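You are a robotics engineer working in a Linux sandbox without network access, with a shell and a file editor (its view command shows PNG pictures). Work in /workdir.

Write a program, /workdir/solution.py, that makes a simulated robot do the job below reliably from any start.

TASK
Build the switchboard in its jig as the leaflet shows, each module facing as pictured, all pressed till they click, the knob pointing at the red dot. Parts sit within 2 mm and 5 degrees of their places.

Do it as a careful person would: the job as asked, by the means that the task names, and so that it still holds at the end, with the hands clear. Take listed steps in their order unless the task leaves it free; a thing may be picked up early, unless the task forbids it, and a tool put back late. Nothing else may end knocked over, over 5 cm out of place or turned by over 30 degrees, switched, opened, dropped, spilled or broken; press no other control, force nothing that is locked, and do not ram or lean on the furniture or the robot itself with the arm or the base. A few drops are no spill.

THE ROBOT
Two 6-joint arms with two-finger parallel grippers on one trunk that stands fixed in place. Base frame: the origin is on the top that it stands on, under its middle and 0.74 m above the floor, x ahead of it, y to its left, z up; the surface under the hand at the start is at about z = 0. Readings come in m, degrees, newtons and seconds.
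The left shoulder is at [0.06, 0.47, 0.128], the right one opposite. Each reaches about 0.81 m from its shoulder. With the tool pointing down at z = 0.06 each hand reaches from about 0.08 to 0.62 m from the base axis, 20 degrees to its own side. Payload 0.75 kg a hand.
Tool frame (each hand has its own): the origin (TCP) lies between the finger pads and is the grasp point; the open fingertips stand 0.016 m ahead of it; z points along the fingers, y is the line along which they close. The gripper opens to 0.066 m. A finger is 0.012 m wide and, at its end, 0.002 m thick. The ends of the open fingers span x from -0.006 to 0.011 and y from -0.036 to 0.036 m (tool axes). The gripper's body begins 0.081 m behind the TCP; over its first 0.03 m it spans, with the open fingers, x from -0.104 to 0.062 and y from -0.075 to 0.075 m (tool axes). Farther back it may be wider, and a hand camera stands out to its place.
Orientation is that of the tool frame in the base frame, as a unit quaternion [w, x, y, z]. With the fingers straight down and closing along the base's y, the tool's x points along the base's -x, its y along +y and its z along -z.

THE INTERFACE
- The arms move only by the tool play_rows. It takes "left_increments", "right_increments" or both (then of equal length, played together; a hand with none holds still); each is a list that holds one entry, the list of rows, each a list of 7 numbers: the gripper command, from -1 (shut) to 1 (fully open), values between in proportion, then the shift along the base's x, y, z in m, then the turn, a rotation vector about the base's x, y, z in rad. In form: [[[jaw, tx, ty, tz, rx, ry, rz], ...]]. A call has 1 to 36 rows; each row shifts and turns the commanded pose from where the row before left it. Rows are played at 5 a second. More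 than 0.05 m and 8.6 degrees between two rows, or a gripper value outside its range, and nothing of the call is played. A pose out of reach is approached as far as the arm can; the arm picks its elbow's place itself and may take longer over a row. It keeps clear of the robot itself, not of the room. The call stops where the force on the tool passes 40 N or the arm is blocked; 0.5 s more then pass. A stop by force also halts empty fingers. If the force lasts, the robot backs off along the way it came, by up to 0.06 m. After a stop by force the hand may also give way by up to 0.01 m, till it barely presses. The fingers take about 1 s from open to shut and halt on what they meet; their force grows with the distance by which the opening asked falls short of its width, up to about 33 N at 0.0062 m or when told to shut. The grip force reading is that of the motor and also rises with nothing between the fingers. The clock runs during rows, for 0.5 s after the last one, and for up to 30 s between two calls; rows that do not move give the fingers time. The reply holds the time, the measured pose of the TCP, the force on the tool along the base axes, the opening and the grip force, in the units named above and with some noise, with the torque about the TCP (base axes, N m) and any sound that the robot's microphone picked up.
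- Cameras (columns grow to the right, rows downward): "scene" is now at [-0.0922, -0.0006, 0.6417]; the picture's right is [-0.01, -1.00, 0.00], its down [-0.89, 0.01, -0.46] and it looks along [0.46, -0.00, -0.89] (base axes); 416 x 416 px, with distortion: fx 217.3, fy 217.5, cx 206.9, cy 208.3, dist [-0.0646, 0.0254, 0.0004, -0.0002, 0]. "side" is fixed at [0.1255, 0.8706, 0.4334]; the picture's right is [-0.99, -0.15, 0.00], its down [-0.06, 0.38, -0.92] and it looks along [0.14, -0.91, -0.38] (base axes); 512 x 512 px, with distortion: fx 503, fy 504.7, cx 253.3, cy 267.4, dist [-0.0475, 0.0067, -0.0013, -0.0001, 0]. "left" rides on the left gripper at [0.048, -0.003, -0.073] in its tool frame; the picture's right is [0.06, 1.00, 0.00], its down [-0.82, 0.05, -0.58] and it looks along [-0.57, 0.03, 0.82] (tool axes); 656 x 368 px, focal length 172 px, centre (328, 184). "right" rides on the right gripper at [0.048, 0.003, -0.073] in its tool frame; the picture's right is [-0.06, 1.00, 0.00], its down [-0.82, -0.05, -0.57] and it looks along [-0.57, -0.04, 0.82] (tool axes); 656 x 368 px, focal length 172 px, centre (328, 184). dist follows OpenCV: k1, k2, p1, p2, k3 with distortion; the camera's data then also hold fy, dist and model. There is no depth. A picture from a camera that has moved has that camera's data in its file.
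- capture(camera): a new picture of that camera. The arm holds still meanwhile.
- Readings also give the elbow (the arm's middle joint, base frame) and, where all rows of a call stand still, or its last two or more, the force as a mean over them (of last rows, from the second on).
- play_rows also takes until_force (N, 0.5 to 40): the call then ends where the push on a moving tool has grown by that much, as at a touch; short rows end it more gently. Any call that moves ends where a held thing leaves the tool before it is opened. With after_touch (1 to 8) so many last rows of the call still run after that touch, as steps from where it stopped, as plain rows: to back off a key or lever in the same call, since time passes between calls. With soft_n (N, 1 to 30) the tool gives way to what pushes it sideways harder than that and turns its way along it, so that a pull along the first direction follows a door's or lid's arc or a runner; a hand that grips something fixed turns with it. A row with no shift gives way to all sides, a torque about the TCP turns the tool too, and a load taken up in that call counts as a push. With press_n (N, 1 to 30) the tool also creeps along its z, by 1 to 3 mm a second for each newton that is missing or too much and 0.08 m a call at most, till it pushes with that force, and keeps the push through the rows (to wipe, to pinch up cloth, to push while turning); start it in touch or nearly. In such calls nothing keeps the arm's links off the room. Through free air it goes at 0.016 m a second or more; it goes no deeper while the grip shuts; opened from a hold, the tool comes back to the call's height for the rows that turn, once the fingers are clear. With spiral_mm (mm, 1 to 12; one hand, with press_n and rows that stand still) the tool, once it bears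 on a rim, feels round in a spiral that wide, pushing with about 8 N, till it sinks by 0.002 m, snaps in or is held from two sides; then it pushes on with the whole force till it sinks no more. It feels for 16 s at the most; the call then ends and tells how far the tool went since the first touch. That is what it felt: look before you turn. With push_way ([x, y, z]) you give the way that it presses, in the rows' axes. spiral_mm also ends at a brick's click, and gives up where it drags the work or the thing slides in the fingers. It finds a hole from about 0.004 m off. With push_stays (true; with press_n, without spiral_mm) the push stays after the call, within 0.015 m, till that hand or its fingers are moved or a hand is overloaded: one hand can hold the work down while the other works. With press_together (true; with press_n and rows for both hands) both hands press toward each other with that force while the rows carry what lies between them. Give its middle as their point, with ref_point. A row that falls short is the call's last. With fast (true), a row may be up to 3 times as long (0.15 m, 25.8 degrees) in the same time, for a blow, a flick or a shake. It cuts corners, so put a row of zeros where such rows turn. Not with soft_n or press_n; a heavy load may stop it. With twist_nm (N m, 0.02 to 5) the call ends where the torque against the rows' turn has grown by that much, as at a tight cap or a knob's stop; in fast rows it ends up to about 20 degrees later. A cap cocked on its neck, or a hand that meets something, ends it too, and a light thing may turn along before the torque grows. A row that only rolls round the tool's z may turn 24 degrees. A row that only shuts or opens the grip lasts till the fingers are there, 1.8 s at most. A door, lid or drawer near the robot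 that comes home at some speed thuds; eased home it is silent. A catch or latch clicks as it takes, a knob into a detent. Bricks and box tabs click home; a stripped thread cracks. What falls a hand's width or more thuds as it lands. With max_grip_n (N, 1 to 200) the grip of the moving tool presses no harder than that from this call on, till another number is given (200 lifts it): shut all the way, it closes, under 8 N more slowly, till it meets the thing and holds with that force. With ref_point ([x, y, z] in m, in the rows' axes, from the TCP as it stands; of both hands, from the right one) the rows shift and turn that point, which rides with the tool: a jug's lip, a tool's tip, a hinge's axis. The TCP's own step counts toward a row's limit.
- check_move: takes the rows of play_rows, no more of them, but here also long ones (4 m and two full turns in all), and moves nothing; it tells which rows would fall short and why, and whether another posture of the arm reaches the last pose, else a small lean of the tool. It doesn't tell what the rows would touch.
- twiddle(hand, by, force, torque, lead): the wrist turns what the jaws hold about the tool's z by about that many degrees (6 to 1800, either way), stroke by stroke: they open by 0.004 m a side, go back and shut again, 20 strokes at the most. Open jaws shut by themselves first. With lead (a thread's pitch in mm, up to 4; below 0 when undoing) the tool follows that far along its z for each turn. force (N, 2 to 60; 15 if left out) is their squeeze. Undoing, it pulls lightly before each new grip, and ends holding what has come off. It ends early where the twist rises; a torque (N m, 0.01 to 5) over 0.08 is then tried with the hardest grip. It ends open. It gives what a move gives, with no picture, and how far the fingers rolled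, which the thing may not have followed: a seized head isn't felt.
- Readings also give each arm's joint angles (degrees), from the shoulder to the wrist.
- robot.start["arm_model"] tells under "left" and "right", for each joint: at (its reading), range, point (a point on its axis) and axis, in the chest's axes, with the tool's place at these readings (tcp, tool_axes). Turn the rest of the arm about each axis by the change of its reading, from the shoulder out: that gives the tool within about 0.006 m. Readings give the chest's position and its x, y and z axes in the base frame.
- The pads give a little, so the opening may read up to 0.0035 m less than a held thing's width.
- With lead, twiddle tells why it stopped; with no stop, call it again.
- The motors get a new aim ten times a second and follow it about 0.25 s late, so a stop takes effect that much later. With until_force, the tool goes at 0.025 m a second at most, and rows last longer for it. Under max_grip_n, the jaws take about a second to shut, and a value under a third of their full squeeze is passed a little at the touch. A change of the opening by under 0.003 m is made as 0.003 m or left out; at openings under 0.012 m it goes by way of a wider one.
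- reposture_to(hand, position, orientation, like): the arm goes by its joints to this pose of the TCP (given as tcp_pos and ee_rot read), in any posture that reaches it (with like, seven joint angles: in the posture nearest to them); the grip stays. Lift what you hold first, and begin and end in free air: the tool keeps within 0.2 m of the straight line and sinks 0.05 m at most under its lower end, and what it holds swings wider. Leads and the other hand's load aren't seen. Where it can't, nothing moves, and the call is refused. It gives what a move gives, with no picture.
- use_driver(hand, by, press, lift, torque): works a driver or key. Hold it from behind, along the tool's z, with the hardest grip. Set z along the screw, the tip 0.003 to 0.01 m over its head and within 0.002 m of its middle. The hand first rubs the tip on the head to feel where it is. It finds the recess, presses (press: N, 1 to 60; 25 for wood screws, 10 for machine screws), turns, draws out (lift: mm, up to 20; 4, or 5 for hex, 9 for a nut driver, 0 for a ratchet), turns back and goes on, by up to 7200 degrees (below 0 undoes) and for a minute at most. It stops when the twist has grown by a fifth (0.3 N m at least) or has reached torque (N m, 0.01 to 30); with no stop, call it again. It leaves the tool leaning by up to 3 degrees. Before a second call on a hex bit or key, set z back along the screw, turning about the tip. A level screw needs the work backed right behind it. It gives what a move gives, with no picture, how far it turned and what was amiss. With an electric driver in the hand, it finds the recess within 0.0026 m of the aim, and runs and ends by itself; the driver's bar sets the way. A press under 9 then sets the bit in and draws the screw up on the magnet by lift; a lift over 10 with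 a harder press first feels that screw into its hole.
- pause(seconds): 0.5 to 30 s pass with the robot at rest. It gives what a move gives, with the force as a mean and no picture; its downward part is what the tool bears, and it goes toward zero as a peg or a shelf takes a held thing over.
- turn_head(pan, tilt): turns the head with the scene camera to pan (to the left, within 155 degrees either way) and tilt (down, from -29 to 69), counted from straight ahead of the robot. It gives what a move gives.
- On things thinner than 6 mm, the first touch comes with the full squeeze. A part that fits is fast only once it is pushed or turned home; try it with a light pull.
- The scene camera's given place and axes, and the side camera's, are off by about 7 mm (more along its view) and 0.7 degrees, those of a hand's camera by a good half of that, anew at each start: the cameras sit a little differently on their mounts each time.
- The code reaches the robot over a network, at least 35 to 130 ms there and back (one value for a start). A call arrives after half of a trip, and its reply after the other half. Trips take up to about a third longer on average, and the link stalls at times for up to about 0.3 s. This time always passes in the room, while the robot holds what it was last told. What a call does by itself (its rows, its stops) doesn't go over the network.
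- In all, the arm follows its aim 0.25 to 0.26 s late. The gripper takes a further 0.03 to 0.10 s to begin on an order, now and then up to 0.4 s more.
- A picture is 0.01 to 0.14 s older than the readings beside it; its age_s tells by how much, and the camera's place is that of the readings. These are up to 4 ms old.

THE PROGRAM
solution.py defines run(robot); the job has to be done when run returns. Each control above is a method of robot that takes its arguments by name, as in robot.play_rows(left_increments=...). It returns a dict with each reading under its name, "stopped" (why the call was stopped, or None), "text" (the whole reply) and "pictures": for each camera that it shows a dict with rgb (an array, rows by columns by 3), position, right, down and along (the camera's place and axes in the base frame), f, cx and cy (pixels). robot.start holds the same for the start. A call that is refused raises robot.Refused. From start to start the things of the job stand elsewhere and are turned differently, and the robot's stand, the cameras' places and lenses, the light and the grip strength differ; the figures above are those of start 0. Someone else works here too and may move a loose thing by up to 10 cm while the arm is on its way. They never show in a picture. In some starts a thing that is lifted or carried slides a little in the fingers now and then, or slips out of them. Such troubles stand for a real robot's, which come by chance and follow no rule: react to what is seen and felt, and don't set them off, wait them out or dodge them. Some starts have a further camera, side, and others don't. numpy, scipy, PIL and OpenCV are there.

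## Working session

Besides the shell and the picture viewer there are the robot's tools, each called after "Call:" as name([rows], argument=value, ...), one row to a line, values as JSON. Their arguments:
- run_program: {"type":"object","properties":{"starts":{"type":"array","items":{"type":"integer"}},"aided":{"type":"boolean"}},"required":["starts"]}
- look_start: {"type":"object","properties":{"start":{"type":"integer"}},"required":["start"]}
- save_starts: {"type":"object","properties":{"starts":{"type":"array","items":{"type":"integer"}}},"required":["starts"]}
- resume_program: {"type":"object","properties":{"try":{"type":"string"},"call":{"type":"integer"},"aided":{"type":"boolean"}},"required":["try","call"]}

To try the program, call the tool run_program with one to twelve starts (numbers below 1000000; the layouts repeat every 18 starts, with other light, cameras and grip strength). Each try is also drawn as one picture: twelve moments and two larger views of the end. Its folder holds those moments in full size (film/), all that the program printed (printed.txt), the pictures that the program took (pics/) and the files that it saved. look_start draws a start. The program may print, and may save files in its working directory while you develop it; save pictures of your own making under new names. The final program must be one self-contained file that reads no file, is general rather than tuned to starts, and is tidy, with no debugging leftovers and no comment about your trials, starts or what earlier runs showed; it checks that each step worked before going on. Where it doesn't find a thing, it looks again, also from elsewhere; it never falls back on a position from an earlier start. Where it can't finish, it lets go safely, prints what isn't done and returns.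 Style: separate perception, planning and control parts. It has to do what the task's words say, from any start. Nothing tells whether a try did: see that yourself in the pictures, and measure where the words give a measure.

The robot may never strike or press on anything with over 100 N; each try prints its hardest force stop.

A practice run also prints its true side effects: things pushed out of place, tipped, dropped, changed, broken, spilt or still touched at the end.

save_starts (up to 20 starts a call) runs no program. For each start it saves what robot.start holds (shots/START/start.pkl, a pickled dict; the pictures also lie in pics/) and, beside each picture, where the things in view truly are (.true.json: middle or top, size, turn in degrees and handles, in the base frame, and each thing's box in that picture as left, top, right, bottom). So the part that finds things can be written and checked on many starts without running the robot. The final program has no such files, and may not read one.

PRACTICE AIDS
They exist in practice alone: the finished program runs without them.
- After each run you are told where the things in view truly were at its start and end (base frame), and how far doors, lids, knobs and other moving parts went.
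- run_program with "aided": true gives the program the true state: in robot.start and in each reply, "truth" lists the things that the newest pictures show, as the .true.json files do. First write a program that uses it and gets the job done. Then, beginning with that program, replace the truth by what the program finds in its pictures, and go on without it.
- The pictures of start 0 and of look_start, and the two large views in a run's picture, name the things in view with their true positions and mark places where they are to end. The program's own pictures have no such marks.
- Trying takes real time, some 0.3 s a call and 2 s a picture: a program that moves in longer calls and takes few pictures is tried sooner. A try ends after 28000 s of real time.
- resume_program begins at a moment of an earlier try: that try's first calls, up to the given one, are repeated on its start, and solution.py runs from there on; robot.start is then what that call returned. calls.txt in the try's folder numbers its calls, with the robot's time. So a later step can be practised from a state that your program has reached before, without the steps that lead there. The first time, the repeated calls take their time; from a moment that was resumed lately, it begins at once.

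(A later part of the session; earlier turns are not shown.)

```bash
cd /workdir && cat src/d_vision.py src/e_track.py
```

```text
# ======================================================================================
# Perception: cameras and the fitting of shapes to the edges in a picture
# ======================================================================================

class View:
    """A picture with the pose (x right, y down, z along) and the lens of its camera."""

    def __init__(self, picture, frame=None):
        self.rgb = np.asarray(picture["rgb"], np.float32)
        axes = np.array([picture["right"], picture["down"], picture["along"]], float).T
        stated = pose(picture["position"], Rotation.from_matrix(axes).as_matrix())
        self.frame = stated if frame is None else frame
        self.focal = np.array([picture["f"], picture.get("fy", picture["f"])], float)
        self.middle = np.array([picture["cx"], picture["cy"]], float) - 0.5
        self.distortion = np.array(picture.get("dist", np.zeros(5)), float)
        self.hidden = np.zeros(self.rgb.shape[:2], np.uint8)
        self.eye = self.frame[:3, 3]

    @cached_property
    def tints(self):
        """Red and blue against green, and brightness, as logarithms relative to the green table."""
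        image = np.log(cv2.GaussianBlur(self.rgb, (0, 0), 0.6) + 8)
        hue, brightness = image[..., [0, 2]] - image[..., [1]], image.mean(axis=2)
        table_hue = TABLE_HUE
        for tolerance in (0.22, 0.15):
            table = (np.linalg.norm(hue - table_hue, axis=2) < tolerance) & (self.hidden == 0) & (brightness > 3.3)
            table_hue = np.median(hue[table], axis=0) if table.any() else table_hue
        usual = np.median(brightness[table] if table.any() else brightness)
        total, weight = (cv2.GaussianBlur(np.float32(table * layer), (0, 0), 15) for layer in (brightness, 1))
        return np.float32(np.dstack([hue - table_hue, brightness - (total + 0.02 * usual) / (weight + 0.02)]))

    def project(self, points):
        local = (np.asarray(points) - self.eye) @ self.frame[:3, :3]
        flat = local[..., :2] / np.maximum(local[..., 2:], 1e-4)
        if self.distortion.any():
            k1, k2, p1, p2, k3 = self.distortion
            x, y = flat[..., 0], flat[..., 1]
            r2 = np.minimum(x * x + y * y, 4.0)
            gain = 1 + r2 * (k1 + r2 * (k2 + r2 * k3))
            flat = np.stack([x * gain + 2 * p1 * x * y + p2 * (r2 + 2 * x * x),
                             y * gain + 2 * p2 * x * y + p1 * (r2 + 2 * y * y)], axis=-1)
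        return flat * self.focal + self.middle

    def rays(self, pixels):
        flat = (np.asarray(pixels, float).reshape(-1, 2) - self.middle) / self.focal
        if self.distortion.any():
            flat = cv2.undistortPoints(flat[:, None], np.eye(3), self.distortion)[:, 0]
        return unit(np.c_[flat, np.ones(len(flat))]) @ self.frame[:3, :3].T

    def sample(self, pixels, image=None):
        """Colours at an array of pixel positions whose last axis is (column, row)."""
        image = self.rgb if image is None else image
        where = pixels.reshape(len(pixels), -1, 2).astype(np.float32)
        values = cv2.remap(image, where, None, cv2.INTER_LINEAR, borderMode=cv2.BORDER_REPLICATE)
        return values.reshape(pixels.shape[:-1] + image.shape[2:])

    def tints_at(self, points):
        """The tints seen at an array of points, and which of the points are in sight."""
        pixels = self.project(points)
        return self.sample(pixels, self.tints), self.shows(pixels)

    def shows(self, pixels, margin=2):
        """Which pixel positions lie in the picture and are not hidden by the fingers."""
        rows, columns = self.hidden.shape
        u, v = np.round(pixels[..., 0]), np.round(pixels[..., 1])
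        inside = (u >= margin) & (u < columns - margin) & (v >= margin) & (v < rows - margin)
        u, v = np.clip(u, 0, columns - 1).astype(int), np.clip(v, 0, rows - 1).astype(int)
        return inside & (self.hidden[v, u] == 0)


def shade(normal_z):
    """How bright a face looks under light from above, by the upward part of its normal."""
    return 0.58 + 0.42 * np.clip(normal_z, -0.3, 1)


def trace(eye, rays, things):
    """Distance, paint and upward part of the normal of what the rays meet; a miss is the table."""
    distance = np.full(len(rays), np.inf)
    paint, upward = np.full(len(rays), TABLE), np.ones(len(rays))
    for shape, frame in things:
        reach, face = shape.cast(carry(inverse(frame), eye), rays @ frame[:3, :3])
        nearer = reach < distance
        distance[nearer] = reach[nearer]
        paint[nearer] = shape.face_paint[face[nearer]]
        upward[nearer] = shape.normals[face[nearer]] @ frame[2, :3]
    return distance, paint, upward


class Outline:
    """The edge samples of a shape that a view should show as clean steps in colour.

    Where shade may turn a step round, and all over a shape in the hand's shadow, any step will do.
    """

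    def __init__(self, view, shape, frame, others=(), shadowed=False):
        points, facing = shape.edge_points(carry(inverse(frame), view.eye))
        pixels = view.project(carry(frame, points))
        index = np.flatnonzero(facing & view.shows(pixels))
        self.index, self.points, self.tangents = index, points[index], shape.tangents[index]
        if len(index) == 0:
            return
        pixels, across = self.in_picture(view, frame)
        offsets = np.array([-1.8, -0.7, 0.0, 0.7, 1.8])
        probes = pixels[:, None] + offsets[:, None] * across[:, None]
        distance, paint, upward = trace(view.eye, view.rays(probes), [(shape, frame), *others])
        colour = (PAINT_COLOURS[paint] * shade(upward)[:, None]).reshape(len(index), len(offsets), 3)
        behind = distance.reshape(len(index), -1) - np.linalg.norm(carry(frame, self.points) - view.eye, axis=1)[:, None]
        in_sight = behind[:, 2] > -1.0 * MM - 2 * shape.fillets[index, 0]
        paint = paint.reshape(len(index), -1)
        if shadowed:
            paint[behind > 8 * MM], colour[behind > 8 * MM] = TABLE, PAINT_COLOURS[TABLE]
        self.contrast = colour[:, -1] - colour[:, 0]
        dimmed = colour * np.where(upward > 0.6, 1, 0.4).reshape(len(index), -1, 1)
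        either_way = shadowed | (np.sum(unit(self.contrast) * unit(dimmed[:, -1] - dimmed[:, 0]), axis=1) < 0.3)
        step = np.linalg.norm(self.contrast, axis=1)
        mixed = (np.linalg.norm(colour[:, 0] - colour[:, 1], axis=1)
                 + np.linalg.norm(colour[:, 3] - colour[:, 4], axis=1))
        keep = in_sight & (step > 20) & (mixed < 0.6 * step)
        keep &= view.shows(probes).all(axis=1)
        self.certainty = (np.minimum(step / 80, 1) * np.where(paint[:, 0] == paint[:, -1], 0.3, 1))[keep]
        self.index, self.points = self.index[keep], self.points[keep]
        self.tangents, self.contrast, self.either_way = self.tangents[keep], self.contrast[keep], either_way[keep]

    def __len__(self):
        return len(self.points)

    def in_picture(self, view, frame):
        """The samples' pixel positions and the directions across their edges."""
        pixels = view.project(carry(frame, self.points))
        along = unit(view.project(carry(frame, self.points + 0.2 * MM * self.tangents)) - pixels)
        return pixels, np.c_[-along[:, 1], along[:, 0]]

    def search(self, view, frame, reach):
        """How far across each sample the picture's matching edge lies, and how clear it is."""
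        pixels, across = self.in_picture(view, frame)
        steps = np.arange(-reach - 1.5, reach + 1.51, 0.5)
        along = np.c_[across[:, 1], -across[:, 0]]
        line = pixels[:, None] + steps[:, None] * across[:, None]
        colours = sum(view.sample(line + side * along[:, None]) for side in (-1, 0, 1)) / 3
        change = colours[:, 4:] + colours[:, 3:-1] - colours[:, 1:-3] - colours[:, :-4]
        steps = steps[2:-2]
        alike = np.maximum(np.sum(unit(change) * unit(self.contrast)[:, None], axis=2), self.either_way[:, None])
        response = np.linalg.norm(change, axis=2) * alike ** 2 * view.shows(line[:, 2:-2], margin=0)
        expected = np.minimum(np.linalg.norm(self.contrast, axis=1), np.where(self.either_way, 60, np.inf))
        is_peak = (response[:, 1:-1] >= response[:, :-2]) & (response[:, 1:-1] > response[:, 2:])
        clarity = response[:, 1:-1] / (response[:, 1:-1] + 0.3 * expected[:, None] + 4)
        merit = is_peak * clarity * np.exp(-0.5 * (steps[1:-1] / reach) ** 2)
        best, rows = merit.argmax(axis=1), np.arange(len(pixels))
        before, at, after = (response[rows, best + k] for k in range(3))
        fraction = 0.5 * (before - after) / np.minimum(before - 2 * at + after, -1e-6)
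        offset = steps[best + 1] + 0.5 * np.clip(fraction, -0.5, 0.5)
        return offset, np.where(merit[rows, best] > 0, clarity[rows, best], 0.0)

    def slopes(self, view, frame):
        """How each sample moves across its edge, in pixels, with a shift and turn of the shape."""
        pixels, across = self.in_picture(view, frame)
        world = carry(frame, self.points)
        by_shift = np.stack([np.sum((view.project(world + 1e-5 * axis) - pixels) * across, axis=1)
                             for axis in np.eye(3)], axis=1) / 1e-5
        return np.c_[by_shift, np.cross(world - frame[:3, 3], by_shift)]


class Fit:
    """A fitted pose, its information matrix and the share of the outline that agrees with it."""

    def __init__(self, frame, information=np.zeros((6, 6)), agreement=0.0, count=0):
        self.frame, self.information, self.agreement, self.count = frame, information, agreement, count
        self.evidence = count * (agreement - 0.4)


def fit_edges(view, shape, guess, doubt, others=(), reaches=(8, 5, 3, 2), shadowed=False):
    """Moves the shape from the guess, within its doubt (a covariance), onto the picture's edges."""
    frame, prior = guess, np.linalg.inv(doubt)
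    fit = Fit(guess)
    for reach in reaches:
        outline = Outline(view, shape, frame, others, shadowed)
        if len(outline) < 8:
            return Fit(guess)
        for _ in range(2):
            offset, clarity = outline.search(view, frame, reach)
            slopes = outline.slopes(view, frame)
            back, step = difference(guess, frame), np.zeros(6)
            worth = clarity ** 2 / 0.4 ** 2 * min(1.0, 60 / len(outline))
            for scale in np.geomspace(reach, max(0.5, reach / 4), 5):
                weight = worth / (1 + ((offset - slopes @ step) / scale) ** 2) ** 2
                information = slopes.T @ (weight[:, None] * slopes)
                step = np.linalg.solve(information + prior, slopes.T @ (weight * offset) + prior @ back)
            frame = moved(frame, step)
        agrees = (np.abs(offset - slopes @ step) < 0.9) & (clarity > 0.35)
        fit = Fit(frame, information, float(np.average(agrees, weights=outline.certainty)), outline.certainty.sum())
    return fit


def spread(shift, tilt, yaw=None, height=None):
    """The covariance of a pose from its standard deviations."""
    yaw, height = tilt if yaw is None else yaw, shift if height is None else height
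    return np.diag(np.square([shift, shift, height, tilt, tilt, yaw]))


def hide_fingers(view, tool, opening):
    """Marks the pixels behind the fingers of the hand that carries the camera."""
    for prism in finger_prisms(opening) + knuckle_prisms(opening):
        corners = np.clip(view.project(carry(tool, prism.corners)), -5000, 5000)
        cv2.fillConvexPoly(view.hidden, cv2.convexHull(np.round(corners).astype(np.int32)), 1)
    view.hidden = cv2.dilate(view.hidden, np.ones((5, 5), np.uint8))


def find_mount(picture, stated_mount, opening):
    """Where a hand camera truly sits in its tool frame, judged by the outline of the fingers."""
    view = View(picture, stated_mount)
    fingers = Shape(finger_prisms(opening), 1.5)
    fingers.keep_edges(fingers.points[:, 2] > np.where(fingers.points[:, 0] < 0, -22, -12) * MM)
    fits = [fit_edges(view, fingers, pose((x * MM, y * MM, 0)), spread(6 * MM, 0.15 * DEG), reaches=(10, 7, 4, 2))
            for x in (0, -4, 4) for y in (0, -4, 4)]
    best = max(fits, key=lambda fit: fit.agreement)
    return inverse(best.frame) @ stated_mount, best.agreement
def settled(frame):
    """The pose with its tilt taken out, if it is close to a resting pose."""
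    up = frame[:3, :3] @ RESTS[rest_of(frame)][2]
    return pose(frame[:3, 3], turn(np.cross(up, Z)) @ frame[:3, :3]) if up[2] > np.cos(8 * DEG) else frame


def refit(view, part, doubt, reach, others=()):
    """The part as a view shows it within reach of where it was, its marks read anew; or None."""
    sight = unit(part.middle - view.eye)
    across = unit(np.cross(sight, view.frame[:3, 0]))
    best = Part(part.kind, part.frame, 0.6)
    for radius in np.arange(0, reach + 1e-6, 7 * MM):
        for angle in np.linspace(0, 2 * np.pi, 1 + int(radius / (1.2 * MM)), endpoint=False):
            guess = shifted(part.frame, radius * turn(sight * angle) @ across)
            for reaches in [(10, 7, 4, 3, 2)] if radius else [(4, 3, 2), (10, 7, 4, 3, 2)]:
                fit = fit_edges(view, part.shape, guess, doubt, others, reaches)
                if fit.agreement > 0.45:
                    best = max(best, judged(view, part.kind, fit, others), key=lambda each: each.score)
        if best.score > 0.95:
            break
    if best.frame is part.frame:
        return None
    if best.frame[:3, 2] @ sight < -0.4:
        best = read_marks(view, best, others, loyalty=12)[0]
    fit = fit_edges(view, best.shape, best.frame, doubt, others, (3, 2))
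    return Part(best.kind, fit.frame, fit.agreement) if fit.agreement > 0.52 else None


def refit_held(view, part, tool, others=()):
    """The part as a view shows it in the fingers, between which it can only slide and swing; or None.

    Its distance is hard to see there, so that is kept unless the part has plainly slipped.
    """
    pinch = tool @ PINCH
    rotation, lever = pinch[:3, :3], np.cross(part.frame[:3, 3] - pinch[:3, 3], np.eye(3))
    effect = np.block([[rotation, lever @ rotation], [np.zeros((3, 3)), rotation]])
    snug, loose = (effect @ np.diag(np.square(np.r_[shifts * MM, turns * DEG])) @ effect.T
                   for shifts, turns in np.array([[(0.8, 0.5, 0.1), (0.7, 1.2, 0.7)], [(3, 1.5, 3), (2, 4.5, 2)]]))
    best = fit_edges(view, part.shape, part.frame, snug, others, (3, 2, 2), shadowed=True)
    if best.agreement < 0.75 or length(difference(best.frame, part.frame)[:3]) > 1.5 * MM:
        in_pinch, handicap = inverse(pinch) @ part.frame, 1.15
        for x, z, swing in sorted(product((0, -2.5, 2.5, -6, 6), (0, -4, 4, 8, 12), (0, -8, 8, -18, 18)), key=length):
            guess = pinch @ pose((x * MM, 0, z * MM), turn(Y * swing * DEG)) @ in_pinch
            fit = fit_edges(view, part.shape, guess, loose, others, (5, 3, 2), shadowed=True)
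            if fit.evidence > max(best.evidence, 0) * handicap:
                best, handicap = fit, 1.04
            if best.agreement > 0.85:
                break
    return Part(part.kind, best.frame, best.agreement) if best.agreement > 0.52 else None


def find_jig_closely(view, guess, rough):
    """The best fit of the jig in a hand camera's view, from guesses round a pose."""
    doubt = spread(20 * MM, 5 * DEG) if rough else spread(8 * MM, 3 * DEG)
    best = Fit(guess)
    for radius in (0, 15 * MM, 30 * MM):
        for yaw in (0, 6 * DEG, -6 * DEG):
            for angle in np.arange(0, 360, 60 if radius else 360) * DEG:
                step = np.array([radius * np.cos(angle), radius * np.sin(angle), 0, 0, 0, yaw])
                fit = fit_edges(view, SHAPES["jig"], moved(guess, step), doubt, reaches=(12, 8, 5, 3, 2))
                best = max(best, fit, key=lambda each: each.agreement)
                if best.agreement > 0.88:
                    return best
    return best
```

```bash
cd /workdir && cat src/e_search.py; cat tmp/sn.py tmp/dv.py tmp/ov.py tmp/dev.py tmp/lg.sh
```

```text
# ======================================================================================
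# Perception: searching a picture for things by their paints
# ======================================================================================

class Part:
    """A thing on the bench: its kind, its pose and how well its last picture bore them out."""

    def __init__(self, kind, frame, score=0.0):
        self.kind, self.frame, self.score = kind, frame, score

    @property
    def shape(self):
        return SHAPES[self.kind]

    @property
    def middle(self):
        return carry(self.frame, self.shape.centre)

    @property
    def solid(self):
        return self.shape, self.frame

    @property
    def hull(self):
        return self.shape.hull.placed(self.frame)


def expected_tints(paint, lit):
    return np.where(np.asarray(lit)[..., None], LIT_TINTS[paint], SHADED_TINTS[paint])


def likeness(tints, paint, lit):
    """From 0 to 1, how well tints suit a paint; paint and lit may be arrays like the tints."""
    return 1 / (1 + (np.sum(((tints - expected_tints(paint, lit)) / TINT_SPREADS[paint]) ** 2, axis=-1) / 5) ** 2)


def greenness(tints):
    """From 0 to 1, how surely tints are those of the table, whose sheen varies."""
    return np.clip((0.24 - tints[..., 0]) / 0.1, 0, 1) * np.clip((0.25 - tints[..., 1]) / 0.1, 0, 1)


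def lattice(low, high, cell, height):
    """Points on a level plane, rows along x and columns along y."""
    xs, ys = (np.arange(a, b, cell) for a, b in zip(low, high))
    return np.stack(np.broadcast_arrays(xs[:, None], ys, height), axis=-1)


def sweep(view, kind, frames, reach, cell):
    """Slides a kind from each of these poses by up to reach in x and y; the best fits come first."""
    shape = SHAPES[kind]
    corners = np.array([carry(frame, shape.corners) for frame in frames]).reshape(-1, 3)
    height = np.percentile(corners[:, 2], 70)
    cast = view.eye + (corners - view.eye) * (height - view.eye[2]) / np.minimum(corners[:, 2:] - view.eye[2], -0.02)
    steps, rim = int(reach / cell) + 1, 3
    pad = (steps + rim) * cell
    points = lattice(cast.min(0)[:2] - pad, cast.max(0)[:2] + pad, cell, height)
    tints, seen = view.tints_at(points)
    inner = points[steps:-steps, steps:-steps]
    rays = unit(inner.reshape(-1, 3) - view.eye)
    layers, found = {}, []
    not_table = np.float32(seen * (1 - greenness(tints)))
    for frame in frames:
        _, paint, upward = (a.reshape(inner.shape[:2]) for a in trace(view.eye, rays, [(shape, frame)]))
        covered = np.uint8(paint != TABLE)
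        around = cv2.dilate(covered, np.ones((2 * rim + 1,) * 2)) - cv2.dilate(covered, np.ones((3, 3)))
        score = -0.5 * cv2.matchTemplate(not_table, np.float32(around), cv2.TM_CCORR)
        code = (2 * paint + (upward > 0.6)) * covered
        for key in np.unique(code[code > 0]):
            if key not in layers:
                layers[key] = np.float32(seen * (2 * likeness(tints, key // 2, key % 2 == 1) - 0.8))
            score += cv2.matchTemplate(layers[key], np.float32(code == key), cv2.TM_CCORR)
        best = np.unravel_index(score.argmax(), score.shape)
        found.append(Part(kind, shifted(frame, np.r_[np.subtract(best, steps) * cell, 0]), score[best] * cell ** 2))
    return sorted(found, key=lambda part: -part.score)


def paint_score(view, part, others=()):
    """The pixels that bear a part out less those against it, and how many it should cover."""
    corners = view.project(carry(part.frame, part.shape.corners))
    low, high = np.clip([corners.min(0), corners.max(0) + 1], 0, view.hidden.shape[::-1]).astype(int)
    stride = 1 + int(np.prod(high - low) > 20000)
    pixels = np.stack(np.meshgrid(*(np.arange(a, b, stride) for a, b in zip(low, high))), axis=-1).reshape(-1, 2)
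    pixels = pixels[view.shows(pixels)]
    if len(pixels) == 0:
        return 0.0, 0
    rays = view.rays(pixels)
    distance, paint, upward = trace(view.eye, rays, [part.solid])
    own = distance < trace(view.eye, rays, others)[0]
    if not own.any():
        return 0.0, 0
    tints, paint, lit = view.tints[pixels[own, 1], pixels[own, 0]], paint[own], upward[own] > 0.6
    cast = np.median(tints - expected_tints(paint, lit), axis=0)
    tints = tints - np.clip(cast, -0.5 * MOST_COLOUR_CAST, MOST_COLOUR_CAST)
    match = np.maximum(likeness(tints, paint, lit), 0.9 * likeness(tints, paint, ~lit))
    if (paint == WHITE).any():
        redness = np.clip((tints[:, 0] - np.median(tints[paint == WHITE, 0]) - 0.08) / 0.15, 0, 1)
        match = np.where(paint == RED, 1.7 * redness - 0.2, np.where(paint == WHITE, match - redness ** 2, match))
    return float(np.sum(2 * match - 1)) * stride ** 2, int(own.sum()) * stride ** 2


def read_marks(view, part, others=(), loyalty=0.0):
    """Of the part's lookalikes, the one whose marks the view shows, and its lead in pixels."""
    options = [Part(kind, part.frame @ flat_pose(0, 0, 0, angle)) for kind, angle in lookalikes(part.kind)]
    for option in options:
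        same = option.kind == part.kind and np.allclose(option.frame, part.frame)
        option.score = paint_score(view, option, others)[0] + loyalty * same
    options.sort(key=lambda option: -option.score)
    return options[0], options[0].score - options[1].score if len(options) > 1 else np.inf


def judged(view, kind, fit, others):
    """The part of a fit, scored by its edges and its paints."""
    votes, area = paint_score(view, Part(kind, fit.frame), others)
    return Part(kind, fit.frame, fit.agreement + 0.4 * votes / max(area, 1))


def rough_guesses(view, kinds, rests, place, reach):
    """The poses near a place in which parts of these kinds best match the paints in a view."""
    guesses = []
    for kind, rest in product(kinds, rests):
        big = SHAPES[kind].radius > 0.05
        level = rest in ("upright", "face down")
        yaws = np.arange(0, 181 if level and kind != "knob" else 360, 4 if big else 15) * DEG
        cell = (4 if big else 1.2 if kind == "knob" else 2.5) * MM
        guesses += sweep(view, kind, resting(kind, rest, place, yaws), reach, cell)[:1 if len(kinds) > 1 else 3]
    return sorted(guesses, key=lambda part: -part.score)[:6]


def recognise(view, kinds, place, reach, others=()):
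    """The part of one of these kinds that is best seen resting within reach of a place, or None."""
    best = Part(None, None, 0.8)
    usual = ("upright", "left side") if kinds[0] in MODULE_KINDS else ("upright",)
    fallen = ("near end", "face down") if kinds[0] in MODULE_KINDS else ("face down",) * (kinds[0] == "knob")
    for rests in (usual, fallen):
        for guess in rough_guesses(view, kinds, rests, place, reach):
            part = guess
            for reaches in ((6, 4, 3), (4, 3, 2)):
                part = read_marks(view, part, others)[0]
                fit = fit_edges(view, part.shape, part.frame, spread(4 * MM, 1 * DEG, 10 * DEG, 2 * MM), others, reaches)
                part.frame = fit.frame
            if fit.count > 12 and abs(part.middle[2] - guess.middle[2]) < 9 * MM:
                best = max(best, judged(view, part.kind, fit, others), key=lambda each: each.score)
        if best.score > 1.05:
            break
    return best if best.kind else None


def find_large(view, kind, middle, reach):
    """The jig, grid or plate in a view from afar, standing on the table, or None."""
    rough = sweep(view, kind, resting(kind, "upright", middle, np.arange(0, 180, 4) * DEG), reach, 5 * MM)[0]
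    yaws = yaw_of(rough.frame) + np.arange(-6, 7, 1.5) * DEG
    near = sweep(view, kind, resting(kind, "upright", rough.frame[:3, 3], yaws), 0.03, 2.5 * MM)[0]
    fit = fit_edges(view, near.shape, near.frame, spread(5 * MM, 0.3 * DEG, 3 * DEG, 0.5 * MM), reaches=(3, 2, 2))
    near.frame = flat_pose(*fit.frame[:2, 3], 0, yaw_of(fit.frame))
    return near if fit.agreement > 0.6 and near.score > 0 else None


def find_leaflet(view, jig):
    """The pose of the foot of the leaflet, y pointing away from the jig, which it faces; or None."""
    along = np.linspace(-0.2, 0.2, 15)
    sheet = np.r_[[(x, 0, 0.012) for x in along], [(x, 0, z) for x in (-0.203, 0.203) for z in (0.03, 0.06, 0.1)]]
    table = [(x, -0.012, 0) for x in along] + [(x, y, 0) for x in (-0.224, 0.224) for y in (0, 0.01, 0.02)]
    points = np.r_[carry(LEAFLET_LEAN, sheet), table]
    shifts = lattice((-0.3, 0.08), (0.3, 0.5), 8 * MM, 0).reshape(-1, 1, 3)
    best, foot = 0.4, None
    for side in (0, np.pi):
        front = jig @ flat_pose(0, 0, 0, side)
        for yaw in np.arange(-18, 19, 3) * DEG:
            tints, seen = view.tints_at(carry(front, points @ turn(Z * yaw).T + shifts))
            green = greenness(tints)
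            paper = (1 - green) * np.clip(0.6 + tints[..., 2], 0, 1)
            score = (np.mean((seen * paper)[:, :len(sheet)], axis=1) * np.mean((seen * green)[:, len(sheet):], axis=1))
            if score.max() > best:
                best, foot = score.max(), front @ flat_pose(*shifts[score.argmax(), 0], yaw)
    if foot is None:
        return None
    shape = Shape([box(span(LEAFLET_SIZE[0]), (0, 1), (0, LEAFLET_SIZE[1]), "white", frame=LEAFLET_LEAN)], 5.0)
    shape.keep_edges(shape.points[:, 2] < 0.1)
    fit = fit_edges(view, shape, foot, spread(15 * MM, 0.1 * DEG, 3 * DEG, 0.2 * MM), reaches=(6, 4, 3, 2))
    return fit.frame if fit.agreement > 0.5 else foot


class TopView:
    """A view laid out on the table, less what known prisms cover: where it is bare, what stands on it."""

    CELL = 3 * MM

    def __init__(self, view, known, low=(-0.25, -0.75), high=(0.75, 0.75)):
        self.points = lattice(low, high, self.CELL, 0.012)
        tints, seen = view.tints_at(self.points)
        self.open = seen.copy()
        for prism in known:
            self.open[self.open] = ~prism.hides(view.eye, self.points[self.open], 6 * MM)
        self.bare = np.float32(seen * greenness(tints))
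        patches = cv2.morphologyEx(np.uint8(cv2.blur(self.bare, (5, 5)) > 0.7), cv2.MORPH_OPEN, np.ones((9, 9)))
        self.table = np.zeros_like(patches)
        if patches.any():
            cv2.fillConvexPoly(self.table, cv2.convexHull(cv2.findNonZero(patches)), 1)
        ground = cv2.medianBlur(np.uint8(np.clip(128 + 100 * tints * self.open[..., None], 0, 255)), 35)
        contrast = tints - (ground - 128.0) / 100
        self.light = np.clip(contrast[..., 2] - 0.2, 0, 0.6) * (1 - self.bare) / 0.6
        self.dark = np.clip(contrast[..., 0] / 0.2, 0, 1) * np.clip(0.3 - contrast[..., 2] / 0.4, 0, 1)

    def _mean(self, layer, inner, outer):
        """The mean of a layer over the open ground in a ring round each cell."""
        count = int(outer / self.CELL)
        distance = np.hypot(*np.mgrid[-count:count + 1, -count:count + 1]) * self.CELL
        ring = np.float32((distance >= inner) & (distance <= outer))
        total, weight = (cv2.filter2D(np.float32(self.open * values), -1, ring) for values in (layer, 1))
        return total / np.maximum(weight, (0.3 if inner else 0.7) * ring.sum())

    def _peaks(self, score, least):
        score = cv2.GaussianBlur(score * self.table, (0, 0), 1.5)
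        peaks = np.argwhere((score == cv2.dilate(score, np.ones((19, 19)))) & (score > least))
        return [(float(score[i, j]), self.points[i, j] * (1, 1, 0)) for i, j in peaks]

    def table_places(self, spacing):
        """Evenly spaced places that lie well within the table."""
        inside = cv2.erode(self.table, np.ones((41, 41)), borderValue=0) > 0
        step = round(spacing / self.CELL)
        return self.points[::step, ::step][inside[::step, ::step]] * (1, 1, 0)

    def light_specks(self):
        """Scores and places of what may be modules."""
        return self._peaks(self._mean(self.light, 0, 0.018) * self._mean(self.bare, 0.04, 0.052) ** 2, 0.04)

    def dark_specks(self):
        """Scores and places of what may be the knob."""
        alone = (1 - np.minimum(8 * self._mean(self.light, 0, 0.03), 0.8)) * cv2.erode(self.table, np.ones((13, 13)))
        return self._peaks(self._mean(self.dark, 0, 0.012) * self._mean(self.bare, 0.021, 0.03) ** 2 * alone, 0.04)
# from sn import *: the current sources with dev helpers; load_snap(run, call)
import sys,glob,os
os.chdir('/workdir'); DBG='/dev/null'
for _f in sorted(glob.glob('/workdir/src/*.py'))+['/workdir/tmp/rec.py','/workdir/tmp/dev.py']: exec(compile(open(_f).read(),_f,'exec'),globals())
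np.set_printoptions(suppress=True,linewidth=200,precision=3)
VERB=[0]
def dbg(*a):
    if VERB[0]: print(*a)
def _shot(*a): pass
def log_of(run): return [e for e in pickle.load(open(f'/workdir/runs/{run}/log.pkl','rb')) if e[0]!='note']
def snaps_of(run): return list(pickle.load(open(f'/workdir/runs/{run}/snap.pkl','rb')))
fr=_fr
import pickle,numpy as np,sys,glob,cv2
_g={}
for _n in sorted(glob.glob('/workdir/src/*.py'))+['/workdir/tmp/rec.py','/workdir/tmp/xlib.py']: exec(compile(open(_n).read(),_n,'exec'),_g)
globals().update(_g)
np.set_printoptions(precision=2,suppress=True,linewidth=200,sign=' ')
def read_pose(r, side):
    w,x,y,z = r[side+'_ee_rot']; return pose(r[side+'_tcp_pos'], Rotation.from_quat([x,y,z,w]).as_matrix())
def unpack(r):
    r=dict(r)
    if r.get('pictures'): r['pictures']={k:{**p,'rgb':cv2.imdecode(np.frombuffer(p['rgb'],np.uint8),1)} for k,p in r['pictures'].items()}
    return r
def load(run): return pickle.load(open(f'/workdir/runs/{run}/log.pkl','rb'))
def sheet(ims,cols,out='/workdir/tmp/a.png'):
    h=max(i.shape[0] for i in ims); w=max(i.shape[1] for i in ims)
    ims=[cv2.copyMakeBorder(np.ascontiguousarray(i),0,h-i.shape[0],0,w-i.shape[1],0) for i in ims]
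    while len(ims)%cols: ims.append(np.zeros_like(ims[0]))
    cv2.imwrite(out,np.vstack([np.hstack(ims[i:i+cols]) for i in range(0,len(ims),cols)]))
def draw(view,things,sc=2,gamma=0.6):
    im=cv2.resize((255*(view.rgb/255)**gamma).astype(np.uint8),None,fx=sc,fy=sc,interpolation=cv2.INTER_CUBIC)
    for i,(sh,fr) in enumerate(things):
        o=Outline(view,sh,fr,[t for j,t in enumerate(things) if j!=i])
        if len(o)==0: continue
        px,_=o.in_picture(view,fr); off,cl=o.search(view,fr,2)
        for u,a,c in zip(px,off,cl):
            cv2.circle(im,tuple(np.round(((u+.5)*sc-.5)*8).astype(int)),8,(255,255,0) if abs(a)<.9 and c>.35 else (255,0,0),-1,cv2.LINE_AA,3)
    return im[:,:,::-1]
# ov.py run first last [cols] : overlays of the fits noted for pictures in a range of calls
import sys; sys.path.insert(0,'/workdir/tmp')
from dv import *
run=sys.argv[1]; sel=sys.argv[2]; cols=int(sys.argv[3]) if len(sys.argv)>3 else 3; half=int(sys.argv[4]) if len(sys.argv)>4 else 110
want=set()
for w in sel.split(','):
    a,_,b=w.partition('-'); want|=set(range(int(a),int(b or a)+1))
n=-1; shots={}
for e in load(run):
    if e[0]!='note':
        n+=1
        if e[0]=='capture' and n in want: shots[n]=[e,None,[],'']
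    elif e[2][0]=='fit' and n in shots: shots[n][1]=e[2][1]; shots[n][2]+=e[2][3]; shots[n][3]+=e[2][2]+' '
ims=[]
for n,(e,fr,things,tag) in shots.items():
    pic=list(unpack(e[2])['pictures'].values())[0]; v=View(pic,fr); sc=1500/cols/(2*half*1.3)
    im=np.ascontiguousarray(draw(v,[(SHAPES[k],f) for k,f in things],sc))
    c=v.project(carry(things[0][1],SHAPES[things[0][0]].centre)) if things else np.array(v.hidden.shape[::-1])/2
    H,W=v.hidden.shape; hw=min(int(half*1.3),W//2); hh=min(half,H//2); c=np.clip(c,(hw,hh),(W-hw,H-hh))
    im=im[int((c[1]-hh)*sc):int((c[1]+hh)*sc),int((c[0]-hw)*sc):int((c[0]+hw)*sc)].copy()
    cv2.putText(im,f'{n} {tag} {[k for k,_ in things]}',(4,16),0,.55,(0,255,255),1); ims.append(im)
sheet(ims,cols)
import traceback, os
REPLAY = globals().get('REPLAY')
_dbg = {'R': None, 'f': None, 'clock': 0}
def mmdeg(d): return np.r_[d[:3]*1000, np.degrees(d[3:])].round(1)
def dbg(*a):
    R = _dbg['R']; n = sum(e[0] != 'note' for e in R.log) - 1
    c = [e[2]["clock"] for e in R.log[-12:] if isinstance(e[2], dict) and "clock" in e[2]]
    print(f'#{n} {c[-1] if c else 0:.0f}s', *a, file=_dbg['f'], flush=True)
def _wrap(owner, name, before=None, after=None):
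    old = owner[name] if isinstance(owner, dict) else getattr(owner, name)
    static = not isinstance(owner, dict) and isinstance(owner.__dict__[name], staticmethod)
    def new(*a, **k):
        if before: before(*a, **k)
        r = old(*a, **k)
        if after: after(r, *a, **k)
        return r
    if isinstance(owner, dict): owner[name] = new
    else: setattr(owner, name, staticmethod(new) if static else new)
def _fr(f): return f'({f[0,3]:.3f},{f[1,3]:.3f},{f[2,3]:.3f}) {rest_of(f)} y{np.degrees(yaw_of(f)):.0f}'
def _shot(view, tag, things): _dbg['R'].note('fit', view.frame, tag, things)
def _after_refit(r, view, part, *a, **k):
    dbg('   refit', part.kind, '->', None if r is None else f'{r.kind} {r.score:.2f} {mmdeg(difference(r.frame, part.frame))}')
    _shot(view, 'refit' if r else 'FAIL', [((r or part).kind, (r or part).frame)])
def _after_rec(r, view, kinds, place, *a, **k):
    dbg('   recognise', place[:2].round(3), '->', None if r is None else f'{r.kind} {r.score:.2f} {_fr(r.frame)}')
    _shot(view, 'rec', [(r.kind, r.frame)] if r else [])
_wrap(globals(), 'refit', after=_after_refit)
def _after_held(r, view, part, tool, *a, **k):
    pinch = tool @ PINCH
    dbg('   held', part.kind, '->', None if r is None else f'{r.score:.2f} slip {mmdeg(difference(inverse(pinch) @ r.frame @ inverse(part.frame) @ pinch, np.eye(4)))}')
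    _shot(view, 'refit' if r else 'FAIL', [((r or part).kind, (r or part).frame)])
_wrap(globals(), 'refit_held', after=_after_held)
_wrap(globals(), 'recognise', after=_after_rec)
_wrap(globals(), 'find_mount', after=lambda r, *a: dbg('mount', round(r[1], 2), mmdeg(difference(r[0], a[1]))))
_wrap(globals(), 'find_jig_closely', after=lambda r, v, g, **k: (dbg('  jig', round(r.agreement, 2), mmdeg(difference(r.frame, g))), _shot(v, 'jig', [('jig', r.frame)])))
_wrap(Scout, 'find_jig', after=lambda r, s: dbg('jig', _fr(s.bench.jig.frame), [(p.kind, _fr(p.frame)) for p in s.bench.loose]))
_wrap(Scout, '_take_in', after=lambda r, s, v: dbg('specks', [(k.kinds[0][:2], *k.middle[:2].round(2).tolist(), round(k.score, 2)) for k in s.bench.specks if k.score > .1]))
_wrap(Scout, '_examine', before=lambda s, v, k: dbg('examine', k.kinds[0], k.middle[:2].round(3), round(k.score, 2)))
_wrap(Scout, 'sight', after=lambda r, s, arm, board: dbg('   sight board', mmdeg(difference(r, board)), *(('part in board', mmdeg(difference(inverse(r) @ arm.part.frame, np.eye(4)))) if arm.part else ())))
_wrap(Scout, 'sight_laid', after=lambda r, s, arm, part, board: dbg('   laid in board', mmdeg(difference(inverse(s.bench.jig.frame) @ part.frame, np.eye(4)))))
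_wrap(Fitter, 'secure', after=lambda r, s, part, seat: dbg('SECURED', part.kind))
def _after_nudge(r, arm, target): dbg('      step nudge err', mmdeg(difference(inverse(_dbg['board']) @ arm.tool @ PINCH, inverse(_dbg['board']) @ target @ PINCH)), arm.force)
_wrap(Arm, 'nudge', after=_after_nudge)
_wrap(Fitter, 'pick', before=lambda s, arm, part, g: dbg('PICK', arm.side, part.kind, _fr(part.frame), f'lean {np.degrees(np.arccos(min(1, -(part.frame @ g.tool)[2, 2]))):.0f} w{g.width * 1000:.0f}'))
_wrap(Fitter, 'put_down', before=lambda s, arm, f: dbg('PUT', arm.side, arm.part.kind, _fr(f)))
_wrap(Fitter, 'seat', before=lambda s, arm, f: dbg('SEAT', arm.side, arm.part.kind))
_wrap(Fitter, '_press', before=lambda s, kind, seat: dbg(' PRESS', kind, 'owed', s.bench.clicks_owed()))
_wrap(Fitter, '_push', after=lambda r, arm, home, *a: dbg('  pushed', mmdeg(difference(arm.tool, home)), arm.force, 'clicks', arm.clicks, 'pops', arm.pops))
_wrap(Fitter, '_let_go', before=lambda arm, o: dbg('  let go', _fr(arm.tool @ inverse(arm.grasp.tool)), arm.force))
_wrap(Arm, 'set_jaw', after=lambda r, arm, o, **k: dbg(f'  jaw {o * 1000:.0f} -> {arm.opening * 1000:.1f}'))
_wrap(Job, '_recover', before=lambda s: dbg('!!! MISHAP', traceback.format_exc().strip().splitlines()[-1], [l.split()[-1] for l in traceback.format_exc().splitlines() if l.startswith('  File') and not l.endswith('new')]))
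_plain_run = run
def run(robot):
    np.set_printoptions(suppress=True, linewidth=200, precision=3)
    R = _dbg['R'] = Recorder(robot, *(REPLAY or ())); _dbg['f'] = open(globals().get('DBG', 'dbg.txt'), 'w')
    try: _plain_run(R)
    except BaseException: dbg(traceback.format_exc()); raise
    finally:
        dbg('END', f'cpu {time.process_time():.0f}s')
        if 'DBG' not in globals(): R.save()
def _after_follow(r, arm, path, **k):
    if _dbg.get('entering') and arm.part:
        b = _dbg['board']; p = inverse(b) @ arm.tool @ inverse(arm.grasp.tool); t = inverse(b) @ np.array(path)[-1] @ inverse(arm.grasp.tool)
        dbg('      step', len(path), 'to z', round(t[2, 3] * 1000, 1), 'err', mmdeg(difference(p, t))[:5], arm.force)
_wrap(Arm, 'follow', after=_after_follow)
_wrap(Fitter, '_enter', before=lambda s, arm, ib, b: _dbg.update(entering=True, board=b), after=lambda *a: _dbg.update(entering=False))
_wrap(Scout, 'sight', after=lambda r, *a: _dbg.update(board=r))
_wrap(Job, '_recover', before=lambda s: _dbg.update(entering=False))

# ---- snapshots of the job's state before each move
import io, sys, types
_mod = sys.modules['sol'] = types.ModuleType('sol')
for _n, _c in list(globals().items()):
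    if isinstance(_c, type) and _n in 'Job Bench Arm Driver Scout Fitter Chain ArmModel Part Speck Prism Shape Grasp'.split():
        _c.__module__ = 'sol'; setattr(_mod, _n, _c)
class _P(pickle.Pickler):
    def persistent_id(s, o): return 'robot' if isinstance(o, Recorder) else None
class _U(pickle.Unpickler):
    def persistent_load(s, i): return _dbg['R']
_snaps = {}
def _snap(job, *a):
    f = io.BytesIO(); _P(f).dump(job); _snaps[sum(e[0] != 'note' for e in _dbg['R'].log) - 1] = f.getvalue()
def load_snap(name, call): return _U(io.BytesIO(pickle.load(open(f'/workdir/runs/{name}/snap.pkl', 'rb'))[call])).load()
_wrap(Job, '_move', before=_snap)
_replay_run = run
def run(robot):
    global _plain_run, REPLAY
    if REPLAY and 'DBG' not in globals():
        name, call = REPLAY; REPLAY = None
        def _plain_run(R):
            R.log = [e for e in pickle.load(open(f'/workdir/runs/{name}/log.pkl', 'rb')) if e[0] != 'note'][:call + 1]
            job = load_snap(name, call)
            if 'experiment' in globals(): return experiment(job)
            try:
                for kind, x, z in STEPS[len(job.bench.fitted):]:
                    job._persist(job._fit, kind, job.bench.jig.frame @ pose((x * MM, 0, z * MM)))
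            except Unfinished as reason: print('Not done', reason)
            job.stand_back()
    try: _replay_run(robot)
    finally: pickle.dump(_snaps, open(f'/workdir/runs/{REPLAY[0]}/snap.pkl' if REPLAY else 'snap.pkl', 'wb'))
#!/bin/bash
# lg.sh RUN from to [pattern to drop]
awk -v a=$2 -v b=$3 '/^#/{n=substr($1,2)+0} n>=a && n<=b' /workdir/runs/$1/dbg.txt | grep -v "${4:-XXXX}" | sed "s/<run_path>.Mishap: //; s/'_persist', '_fit', '_move', //" | cut -c1-${5:-170}
```

```bash
cd /workdir && for s in 33 21 19; do echo "=== $s"; grep -n "MISHAP\|SECURED" runs/025_start$s/dbg.txt | sed "s/<run_path>.Mishap: //; s/'_persist', '_fit', '_move', //" | cut -c1-170 | head -14; done; tmp/lg.sh 025_start33 170 200 "XXX" 150
```

```text
=== 33
70:#92 152s SECURED grid
99:#133 214s SECURED pilot
132:#186 298s !!! MISHAP the board is not seen clearly ['seat', '_enter', '_sight_held', 'sight', '_fit_board']
135:#189 301s !!! MISHAP the board is not seen clearly ['seat', '_enter', '_sight_held', 'sight', '_fit_board']
138:#191 303s !!! MISHAP the board is not seen clearly ['seat', '_enter', '_sight_held', 'sight', '_fit_board']
141:#193 305s !!! MISHAP the board is not seen clearly ['seat', '_enter', '_sight_held', 'sight', '_fit_board']
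148:#198 309s !!! MISHAP the board is not seen clearly ['seat', '_enter', '_sight_held', 'sight', '_fit_board']
151:#201 313s !!! MISHAP the board is not seen clearly ['seat', '_enter', '_sight_held', 'sight', '_fit_board']
154:#203 314s !!! MISHAP the board is not seen clearly ['seat', '_enter', '_sight_held', 'sight', '_fit_board']
157:#205 316s !!! MISHAP the board is not seen clearly ['seat', '_enter', '_sight_held', 'sight', '_fit_board']
=== 21
65:#89 152s SECURED grid
98:#143 236s !!! MISHAP the board is not seen clearly ['seat', '_enter', '_sight_held', 'sight', '_fit_board']
114:#156 252s !!! MISHAP the board is not seen clearly ['seat', '_enter', '_sight_held', 'sight', '_fit_board']
117:#159 255s !!! MISHAP the board is not seen clearly ['seat', '_enter', '_sight_held', 'sight', '_fit_board']
120:#161 258s !!! MISHAP the board is not seen clearly ['seat', '_enter', '_sight_held', 'sight', '_fit_board']
126:#169 271s !!! MISHAP the pilot is not where it was ['pick', 'track']
139:#193 313s !!! MISHAP the pilot is not where it was ['pick', 'track']
166:#247 408s !!! MISHAP the board is not seen clearly ['seat', '_enter', '_sight_held', 'sight', '_fit_board']
169:#249 409s !!! MISHAP the board is not seen clearly ['seat', '_enter', '_sight_held', 'sight', '_fit_board']
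=== 19
53:#64 117s SECURED grid
81:#106 190s !!! MISHAP the left arm was stopped ['seat', '_let_go', 'set_jaw', '_send']
82:#107 192s SECURED pilot
111:#149 257s SECURED rocker
139:#191 324s !!! MISHAP the right arm fell short ['seat', '_let_go', 'set_jaw', '_send']
140:#192 326s SECURED rocker
182:#252 418s !!! MISHAP the board is not seen clearly ['seat', '_enter', '_sight_held', 'sight', '_fit_board']
185:#255 422s !!! MISHAP the board is not seen clearly ['seat', '_enter', '_sight_held', 'sight', '_fit_board']
188:#257 423s !!! MISHAP the board is not seen clearly ['seat', '_enter', '_sight_held', 'sight', '_fit_board']
195:#262 428s !!! MISHAP the board is not seen clearly ['seat', '_enter', '_sight_held', 'sight', '_fit_board']
198:#265 432s !!! MISHAP the board is not seen clearly ['seat', '_enter', '_sight_held', 'sight', '_fit_board']
201:#267 434s !!! MISHAP the board is not seen clearly ['seat', '_enter', '_sight_held', 'sight', '_fit_board']
204:#269 436s !!! MISHAP the board is not seen clearly ['seat', '_enter', '_sight_held', 'sight', '_fit_board']
207:#271 438s !!! MISHAP the board is not seen clearly ['seat', '_enter', '_sight_held', 'sight', '_fit_board']
#171 278s    refit rocker -> rocker 0.99 [-1.1  1.2  0.6  0.6  0.9  0.5]
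#173 280s    refit rocker -> rocker 0.87 [ 0.3  0.4 -0.1  0.8  0.9 -0.2]
#175 284s   jaw 0 -> 43.8
#177 285s    held rocker -> 0.98 slip [-0.3 -0.2  0.  -0.1 -0.3 -0.2]
#177 285s SEAT right rocker
#179 288s    held rocker -> 0.93 slip [ 0.1 -0.   0.  -0.  -0.1 -0.2]
#179 288s    sight board [ 0.4  0.2 -1.   0.3 -0.4 -0. ] part in board [-55.6   0.8  90.1  -0.4  -0.3   0.2]
#180 289s       step 3 to z 73.0 err [-0.8  3.   2.2  0.4  0.3] [ 5.2  6.2 -0.7]
#181 291s       step 4 to z 62.0 err [-1.5  1.5  2.6  0.3  0.4] [1.2 1.2 2.2]
#182 291s    held rocker -> 0.85 slip [-0.  -0.   0.  -0.  -0.   0.1]
#182 291s    sight board [-0.1  0.   0.6  0.2 -0.2 -0.1] part in board [-57.9  -1.6  63.9  -7.    9.4  -0.2]
#183 292s       step 4 to z 55.0 err [ 0.  -2.5 -2.1 -0.3 -0.2] [2.5 0.5 1.7]
#184 293s       step 2 to z 49.5 err [-0.2 -0.1  0.4 -0.   0.1] [1.5 0.7 2.3]
#185 298s       step 20 to z 28.0 err [-0.6 -0.2  2.5  0.3  0.3] [0.5 0.9 2.3]
#186 298s    held rocker -> 0.88 slip [-0.   0.   0.  -0.  -0.1 -0. ]
#186 298s !!! MISHAP the board is not seen clearly ['seat', '_enter', '_sight_held', 'sight', '_fit_board']
#187 300s SEAT right rocker
#189 301s    held rocker -> 0.93 slip [-0.1  0.   0.   0.  -2.7 -0.2]
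#189 301s !!! MISHAP the board is not seen clearly ['seat', '_enter', '_sight_held', 'sight', '_fit_board']
#189 301s SEAT right rocker
#191 303s    held rocker -> 0.88 slip [-0.  -0.   0.   0.3 -0.3  0.1]
#191 303s !!! MISHAP the board is not seen clearly ['seat', '_enter', '_sight_held', 'sight', '_fit_board']
#191 303s SEAT right rocker
#193 305s    held rocker -> 0.85 slip [-0.   0.   0.   0.  -0.1 -0. ]
#193 305s !!! MISHAP the board is not seen clearly ['seat', '_enter', '_sight_held', 'sight', '_fit_board']
#193 305s SEAT right rocker
#195 306s    held rocker -> 0.88 slip [-0.  -0.   0.   0.   0.   0.1]
#195 306s    sight board [-1.7  0.2  4.9  0.6 -1.2  0.4] part in board [-58.7   3.8  80.   -1.5  -0.4  -0.5]
#196 308s       step 2 to z 73.0 err [-0.6  1.8  1.7  0.5  0.1] [ 5.3  6.6 -0.7]
#197 309s       step 4 to z 62.0 err [-0.2 -0.5  0.5  0.3  0.3] [0.7 1.1 1.9]
#198 309s    held rocker -> 0.86 slip [ 0.  -0.   0.  -0.   0.2  0. ]
#198 309s !!! MISHAP the board is not seen clearly ['seat', '_enter', '_sight_held', 'sight', '_fit_board']
#199 310s SEAT right rocker
```

```bash
cd /workdir && cat tmp/rec.py | head -80; ls tmp | head -100; ls runs | tail -30; du -sh runs; df -h /workdir | tail -1
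```

```text
import pickle, time
MAX_CALLS, MAX_WALL = 900, 3000
class Recorder:
    def __init__(s, robot, replay=None, upto=0):
        s.robot = robot; s.Refused = robot.Refused; s.t0 = time.time(); s.old = []; s.fresh = 0
        if replay:
            L = [e for e in pickle.load(open(f'/workdir/runs/{replay}/log.pkl', 'rb')) if e[0] != 'note']
            s.start = s.unpack(L[0][2]); s.old = L[1:upto + 1]
        else: s.start = robot.start
        s.log = [('start', {}, s.pack(s.start), 0)]
    def pack(s, r):
        r = dict(r)
        if r.get('pictures'):
            r['pictures'] = {k: {**p, 'rgb': cv2.imencode('.png', np.asarray(p['rgb']))[1].tobytes()} for k, p in r['pictures'].items()}
        return r
    def unpack(s, r):
        r = dict(r)
        if r.get('pictures'): r['pictures'] = {k: {**p, 'rgb': cv2.imdecode(np.frombuffer(p['rgb'], np.uint8), 1)} for k, p in r['pictures'].items()}
        return r
    def note(s, *a): s.log.append(('note', {}, a, time.time() - s.t0))
    def __getattr__(s, name):
        def call(**kw):
            if s.old:
                e = s.old.pop(0); assert e[0] == name, ('replay differs', len(s.log), e[0], name); s.log.append(e)
                if isinstance(e[2], str): raise s.Refused(e[2])
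                return s.unpack(e[2])
            s.fresh += 1
            if s.fresh > MAX_CALLS or time.time() - s.t0 > MAX_WALL: raise SystemExit('dev limit')
            try:
                r = getattr(s.robot, name)(**kw)
            except s.Refused as e:
                s.log.append((name, kw, str(e), time.time() - s.t0)); raise
            s.log.append((name, kw, s.pack(r), time.time() - s.t0)); return r
        return call
    def save(s): pickle.dump(s.log, open('log.pkl', 'wb'))
P.pkl
a.png
an.py
b.png
b1.py
b2.py
c1.py
c2.py
c3.py
c4.py
c5.py
calls.py
dev.py
dump.py
dv.py
e1.py
e10.py
e2.py
e3.py
e4.py
e5.py
e6.py
e7.py
e8.py
e9.py
ed.py
f1.py
f1a.txt
fits.pkl
g1.py
g2.py
h1.py
h1a.txt
h2.py
hd.py
k1.py
k2.py
k3.npy
k3.py
k4.py
keep
kin.py
kobs.pkl
lg.sh
lib0.py
m.py
m0.png
m1.png
m2.png
mont.py
o1
o2
off.py
off.txt
off_022_start1.txt
off_022_start3.txt
off_022_start4.txt
off_022_start9.txt
ov.py
p1.py
p2.py
pm.py
pr.py
pv.py
r1.py
r2.py
rd.py
rec.py
replay.py
s1.py
s2.py
s3.py
shp.py
sn.py
src022
src024
t1.py
t10.py
t2.py
t3.py
t4.py
t5.py
t6.py
t7.py
t8.py
t9.py
txt.py
x1.py
xlib.py
z2.py
zoom.py
017_start14
018_start1
018_start3
019_start1
019_start3
020_start1
020_start3
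021_start1
021_start3
022_start1
022_start3
022_start4
022_start9
023_start9
024_start0
024_start10
024_start11
024_start9
025_start19
025_start20
025_start21
025_start22
025_start23
025_start24
025_start25
025_start30
025_start31
025_start33
025_start34
025_start35
2.7G	runs
/dev/vda        252G  4.4G   77G   6% /
```

```bash
cd /workdir && cp -r src tmp/src025 && tail -qn1 runs/025*/dbg.txt; cat tmp/h1.py | head -60
```

```text
#281 454s END cpu 30s
#387 876s END cpu 59s
#260 426s END cpu 41s
#436 673s END cpu 41s
#553 1063s END cpu 66s
#722 1385s END cpu 95s
#493 873s END cpu 83s
#405 607s END cpu 40s
#577 968s END cpu 77s
#216 338s END cpu 21s
#151 263s END cpu 34s
#405 621s END cpu 35s
from sn import *
import time
def records(run):
    L=log_of(run); H=pickle.load(open(f'/workdir/runs/{run}/held.pkl','rb')); last=None
    for h in H:
        pic=list(Recorder.unpack(None,L[h['call']][2])['pictures'].values())[0]; v=View(pic,h['frame']); v.hidden=np.uint8(h['hidden'])
        side=L[h['call']][1]['camera']; key=side+'_increments'
        h['first']=last is None or any(e[0]=='play_rows' and key in e[1] and e[1][key][0][-1][0]>-0.99 for e in L[last:h['call']]) or side!=ls
        last,ls=h['call'],side; h['view']=v
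        yield h
def slip(a,b,tool):
    p=tool@PINCH; return mmdeg(difference(inverse(p)@a@inverse(b)@p,np.eye(4)))
if __name__=='__main__':
  def dbg(*a): pass
  rng=np.random.default_rng(0)
  for run in sys.argv[2:]:
    S=[];E=[];t0=time.time()
    for h in records(run):
        before=h['before'] if h['first'] else h['tool']@intool
        r=refit_held(h['view'],Part(h['kind'],before),h['tool'],h['others'])
        if r is None: print(run,h['call'],h['kind'],'NONE'); intool=inverse(h['tool'])@before; continue
        intool=inverse(h['tool'])@r.frame; s=slip(r.frame,before,h['tool']); S.append(np.r_[s,r.score,h['first']])
        if r.score<.66 or np.abs(s[:3]).max()>(2 if h['first'] else 1) or np.abs(s[3:]).max()>(3 if h['first'] else 2): print(run,h['call'],h['kind'],'first'*h['first'],round(r.score,2),s)
        if sys.argv[1]=='p' and h['call']%2:
            p=h['tool']@PINCH; d=rng.uniform(-1,1,3)*(3,4,8)
            g=p@pose((d[0]*MM,0,d[1]*MM),turn(Y*d[2]*DEG))@inverse(p)@r.frame
            q=refit_held(h['view'],Part(h['kind'],g),h['tool'],h['others']); e=slip(q.frame,r.frame,h['tool']) if q else np.full(6,99); E.append(e)
            if abs(e[0])>1.5 or abs(e[2])>2.5 or abs(e[4])>4: print('    perturbed',h['call'],h['kind'],d.round(1),'->',e,q and round(q.score,2),round(r.score,2))
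    S=np.array(S); print(run,len(S),'std later',S[S[:,7]==0,:6].std(0),'score',S[:,6].mean().round(2),S[:,6].min().round(2),f'{time.time()-t0:.0f}s')
    if E: print('   perturbed median',np.median(np.abs(E),0),len(E))
```

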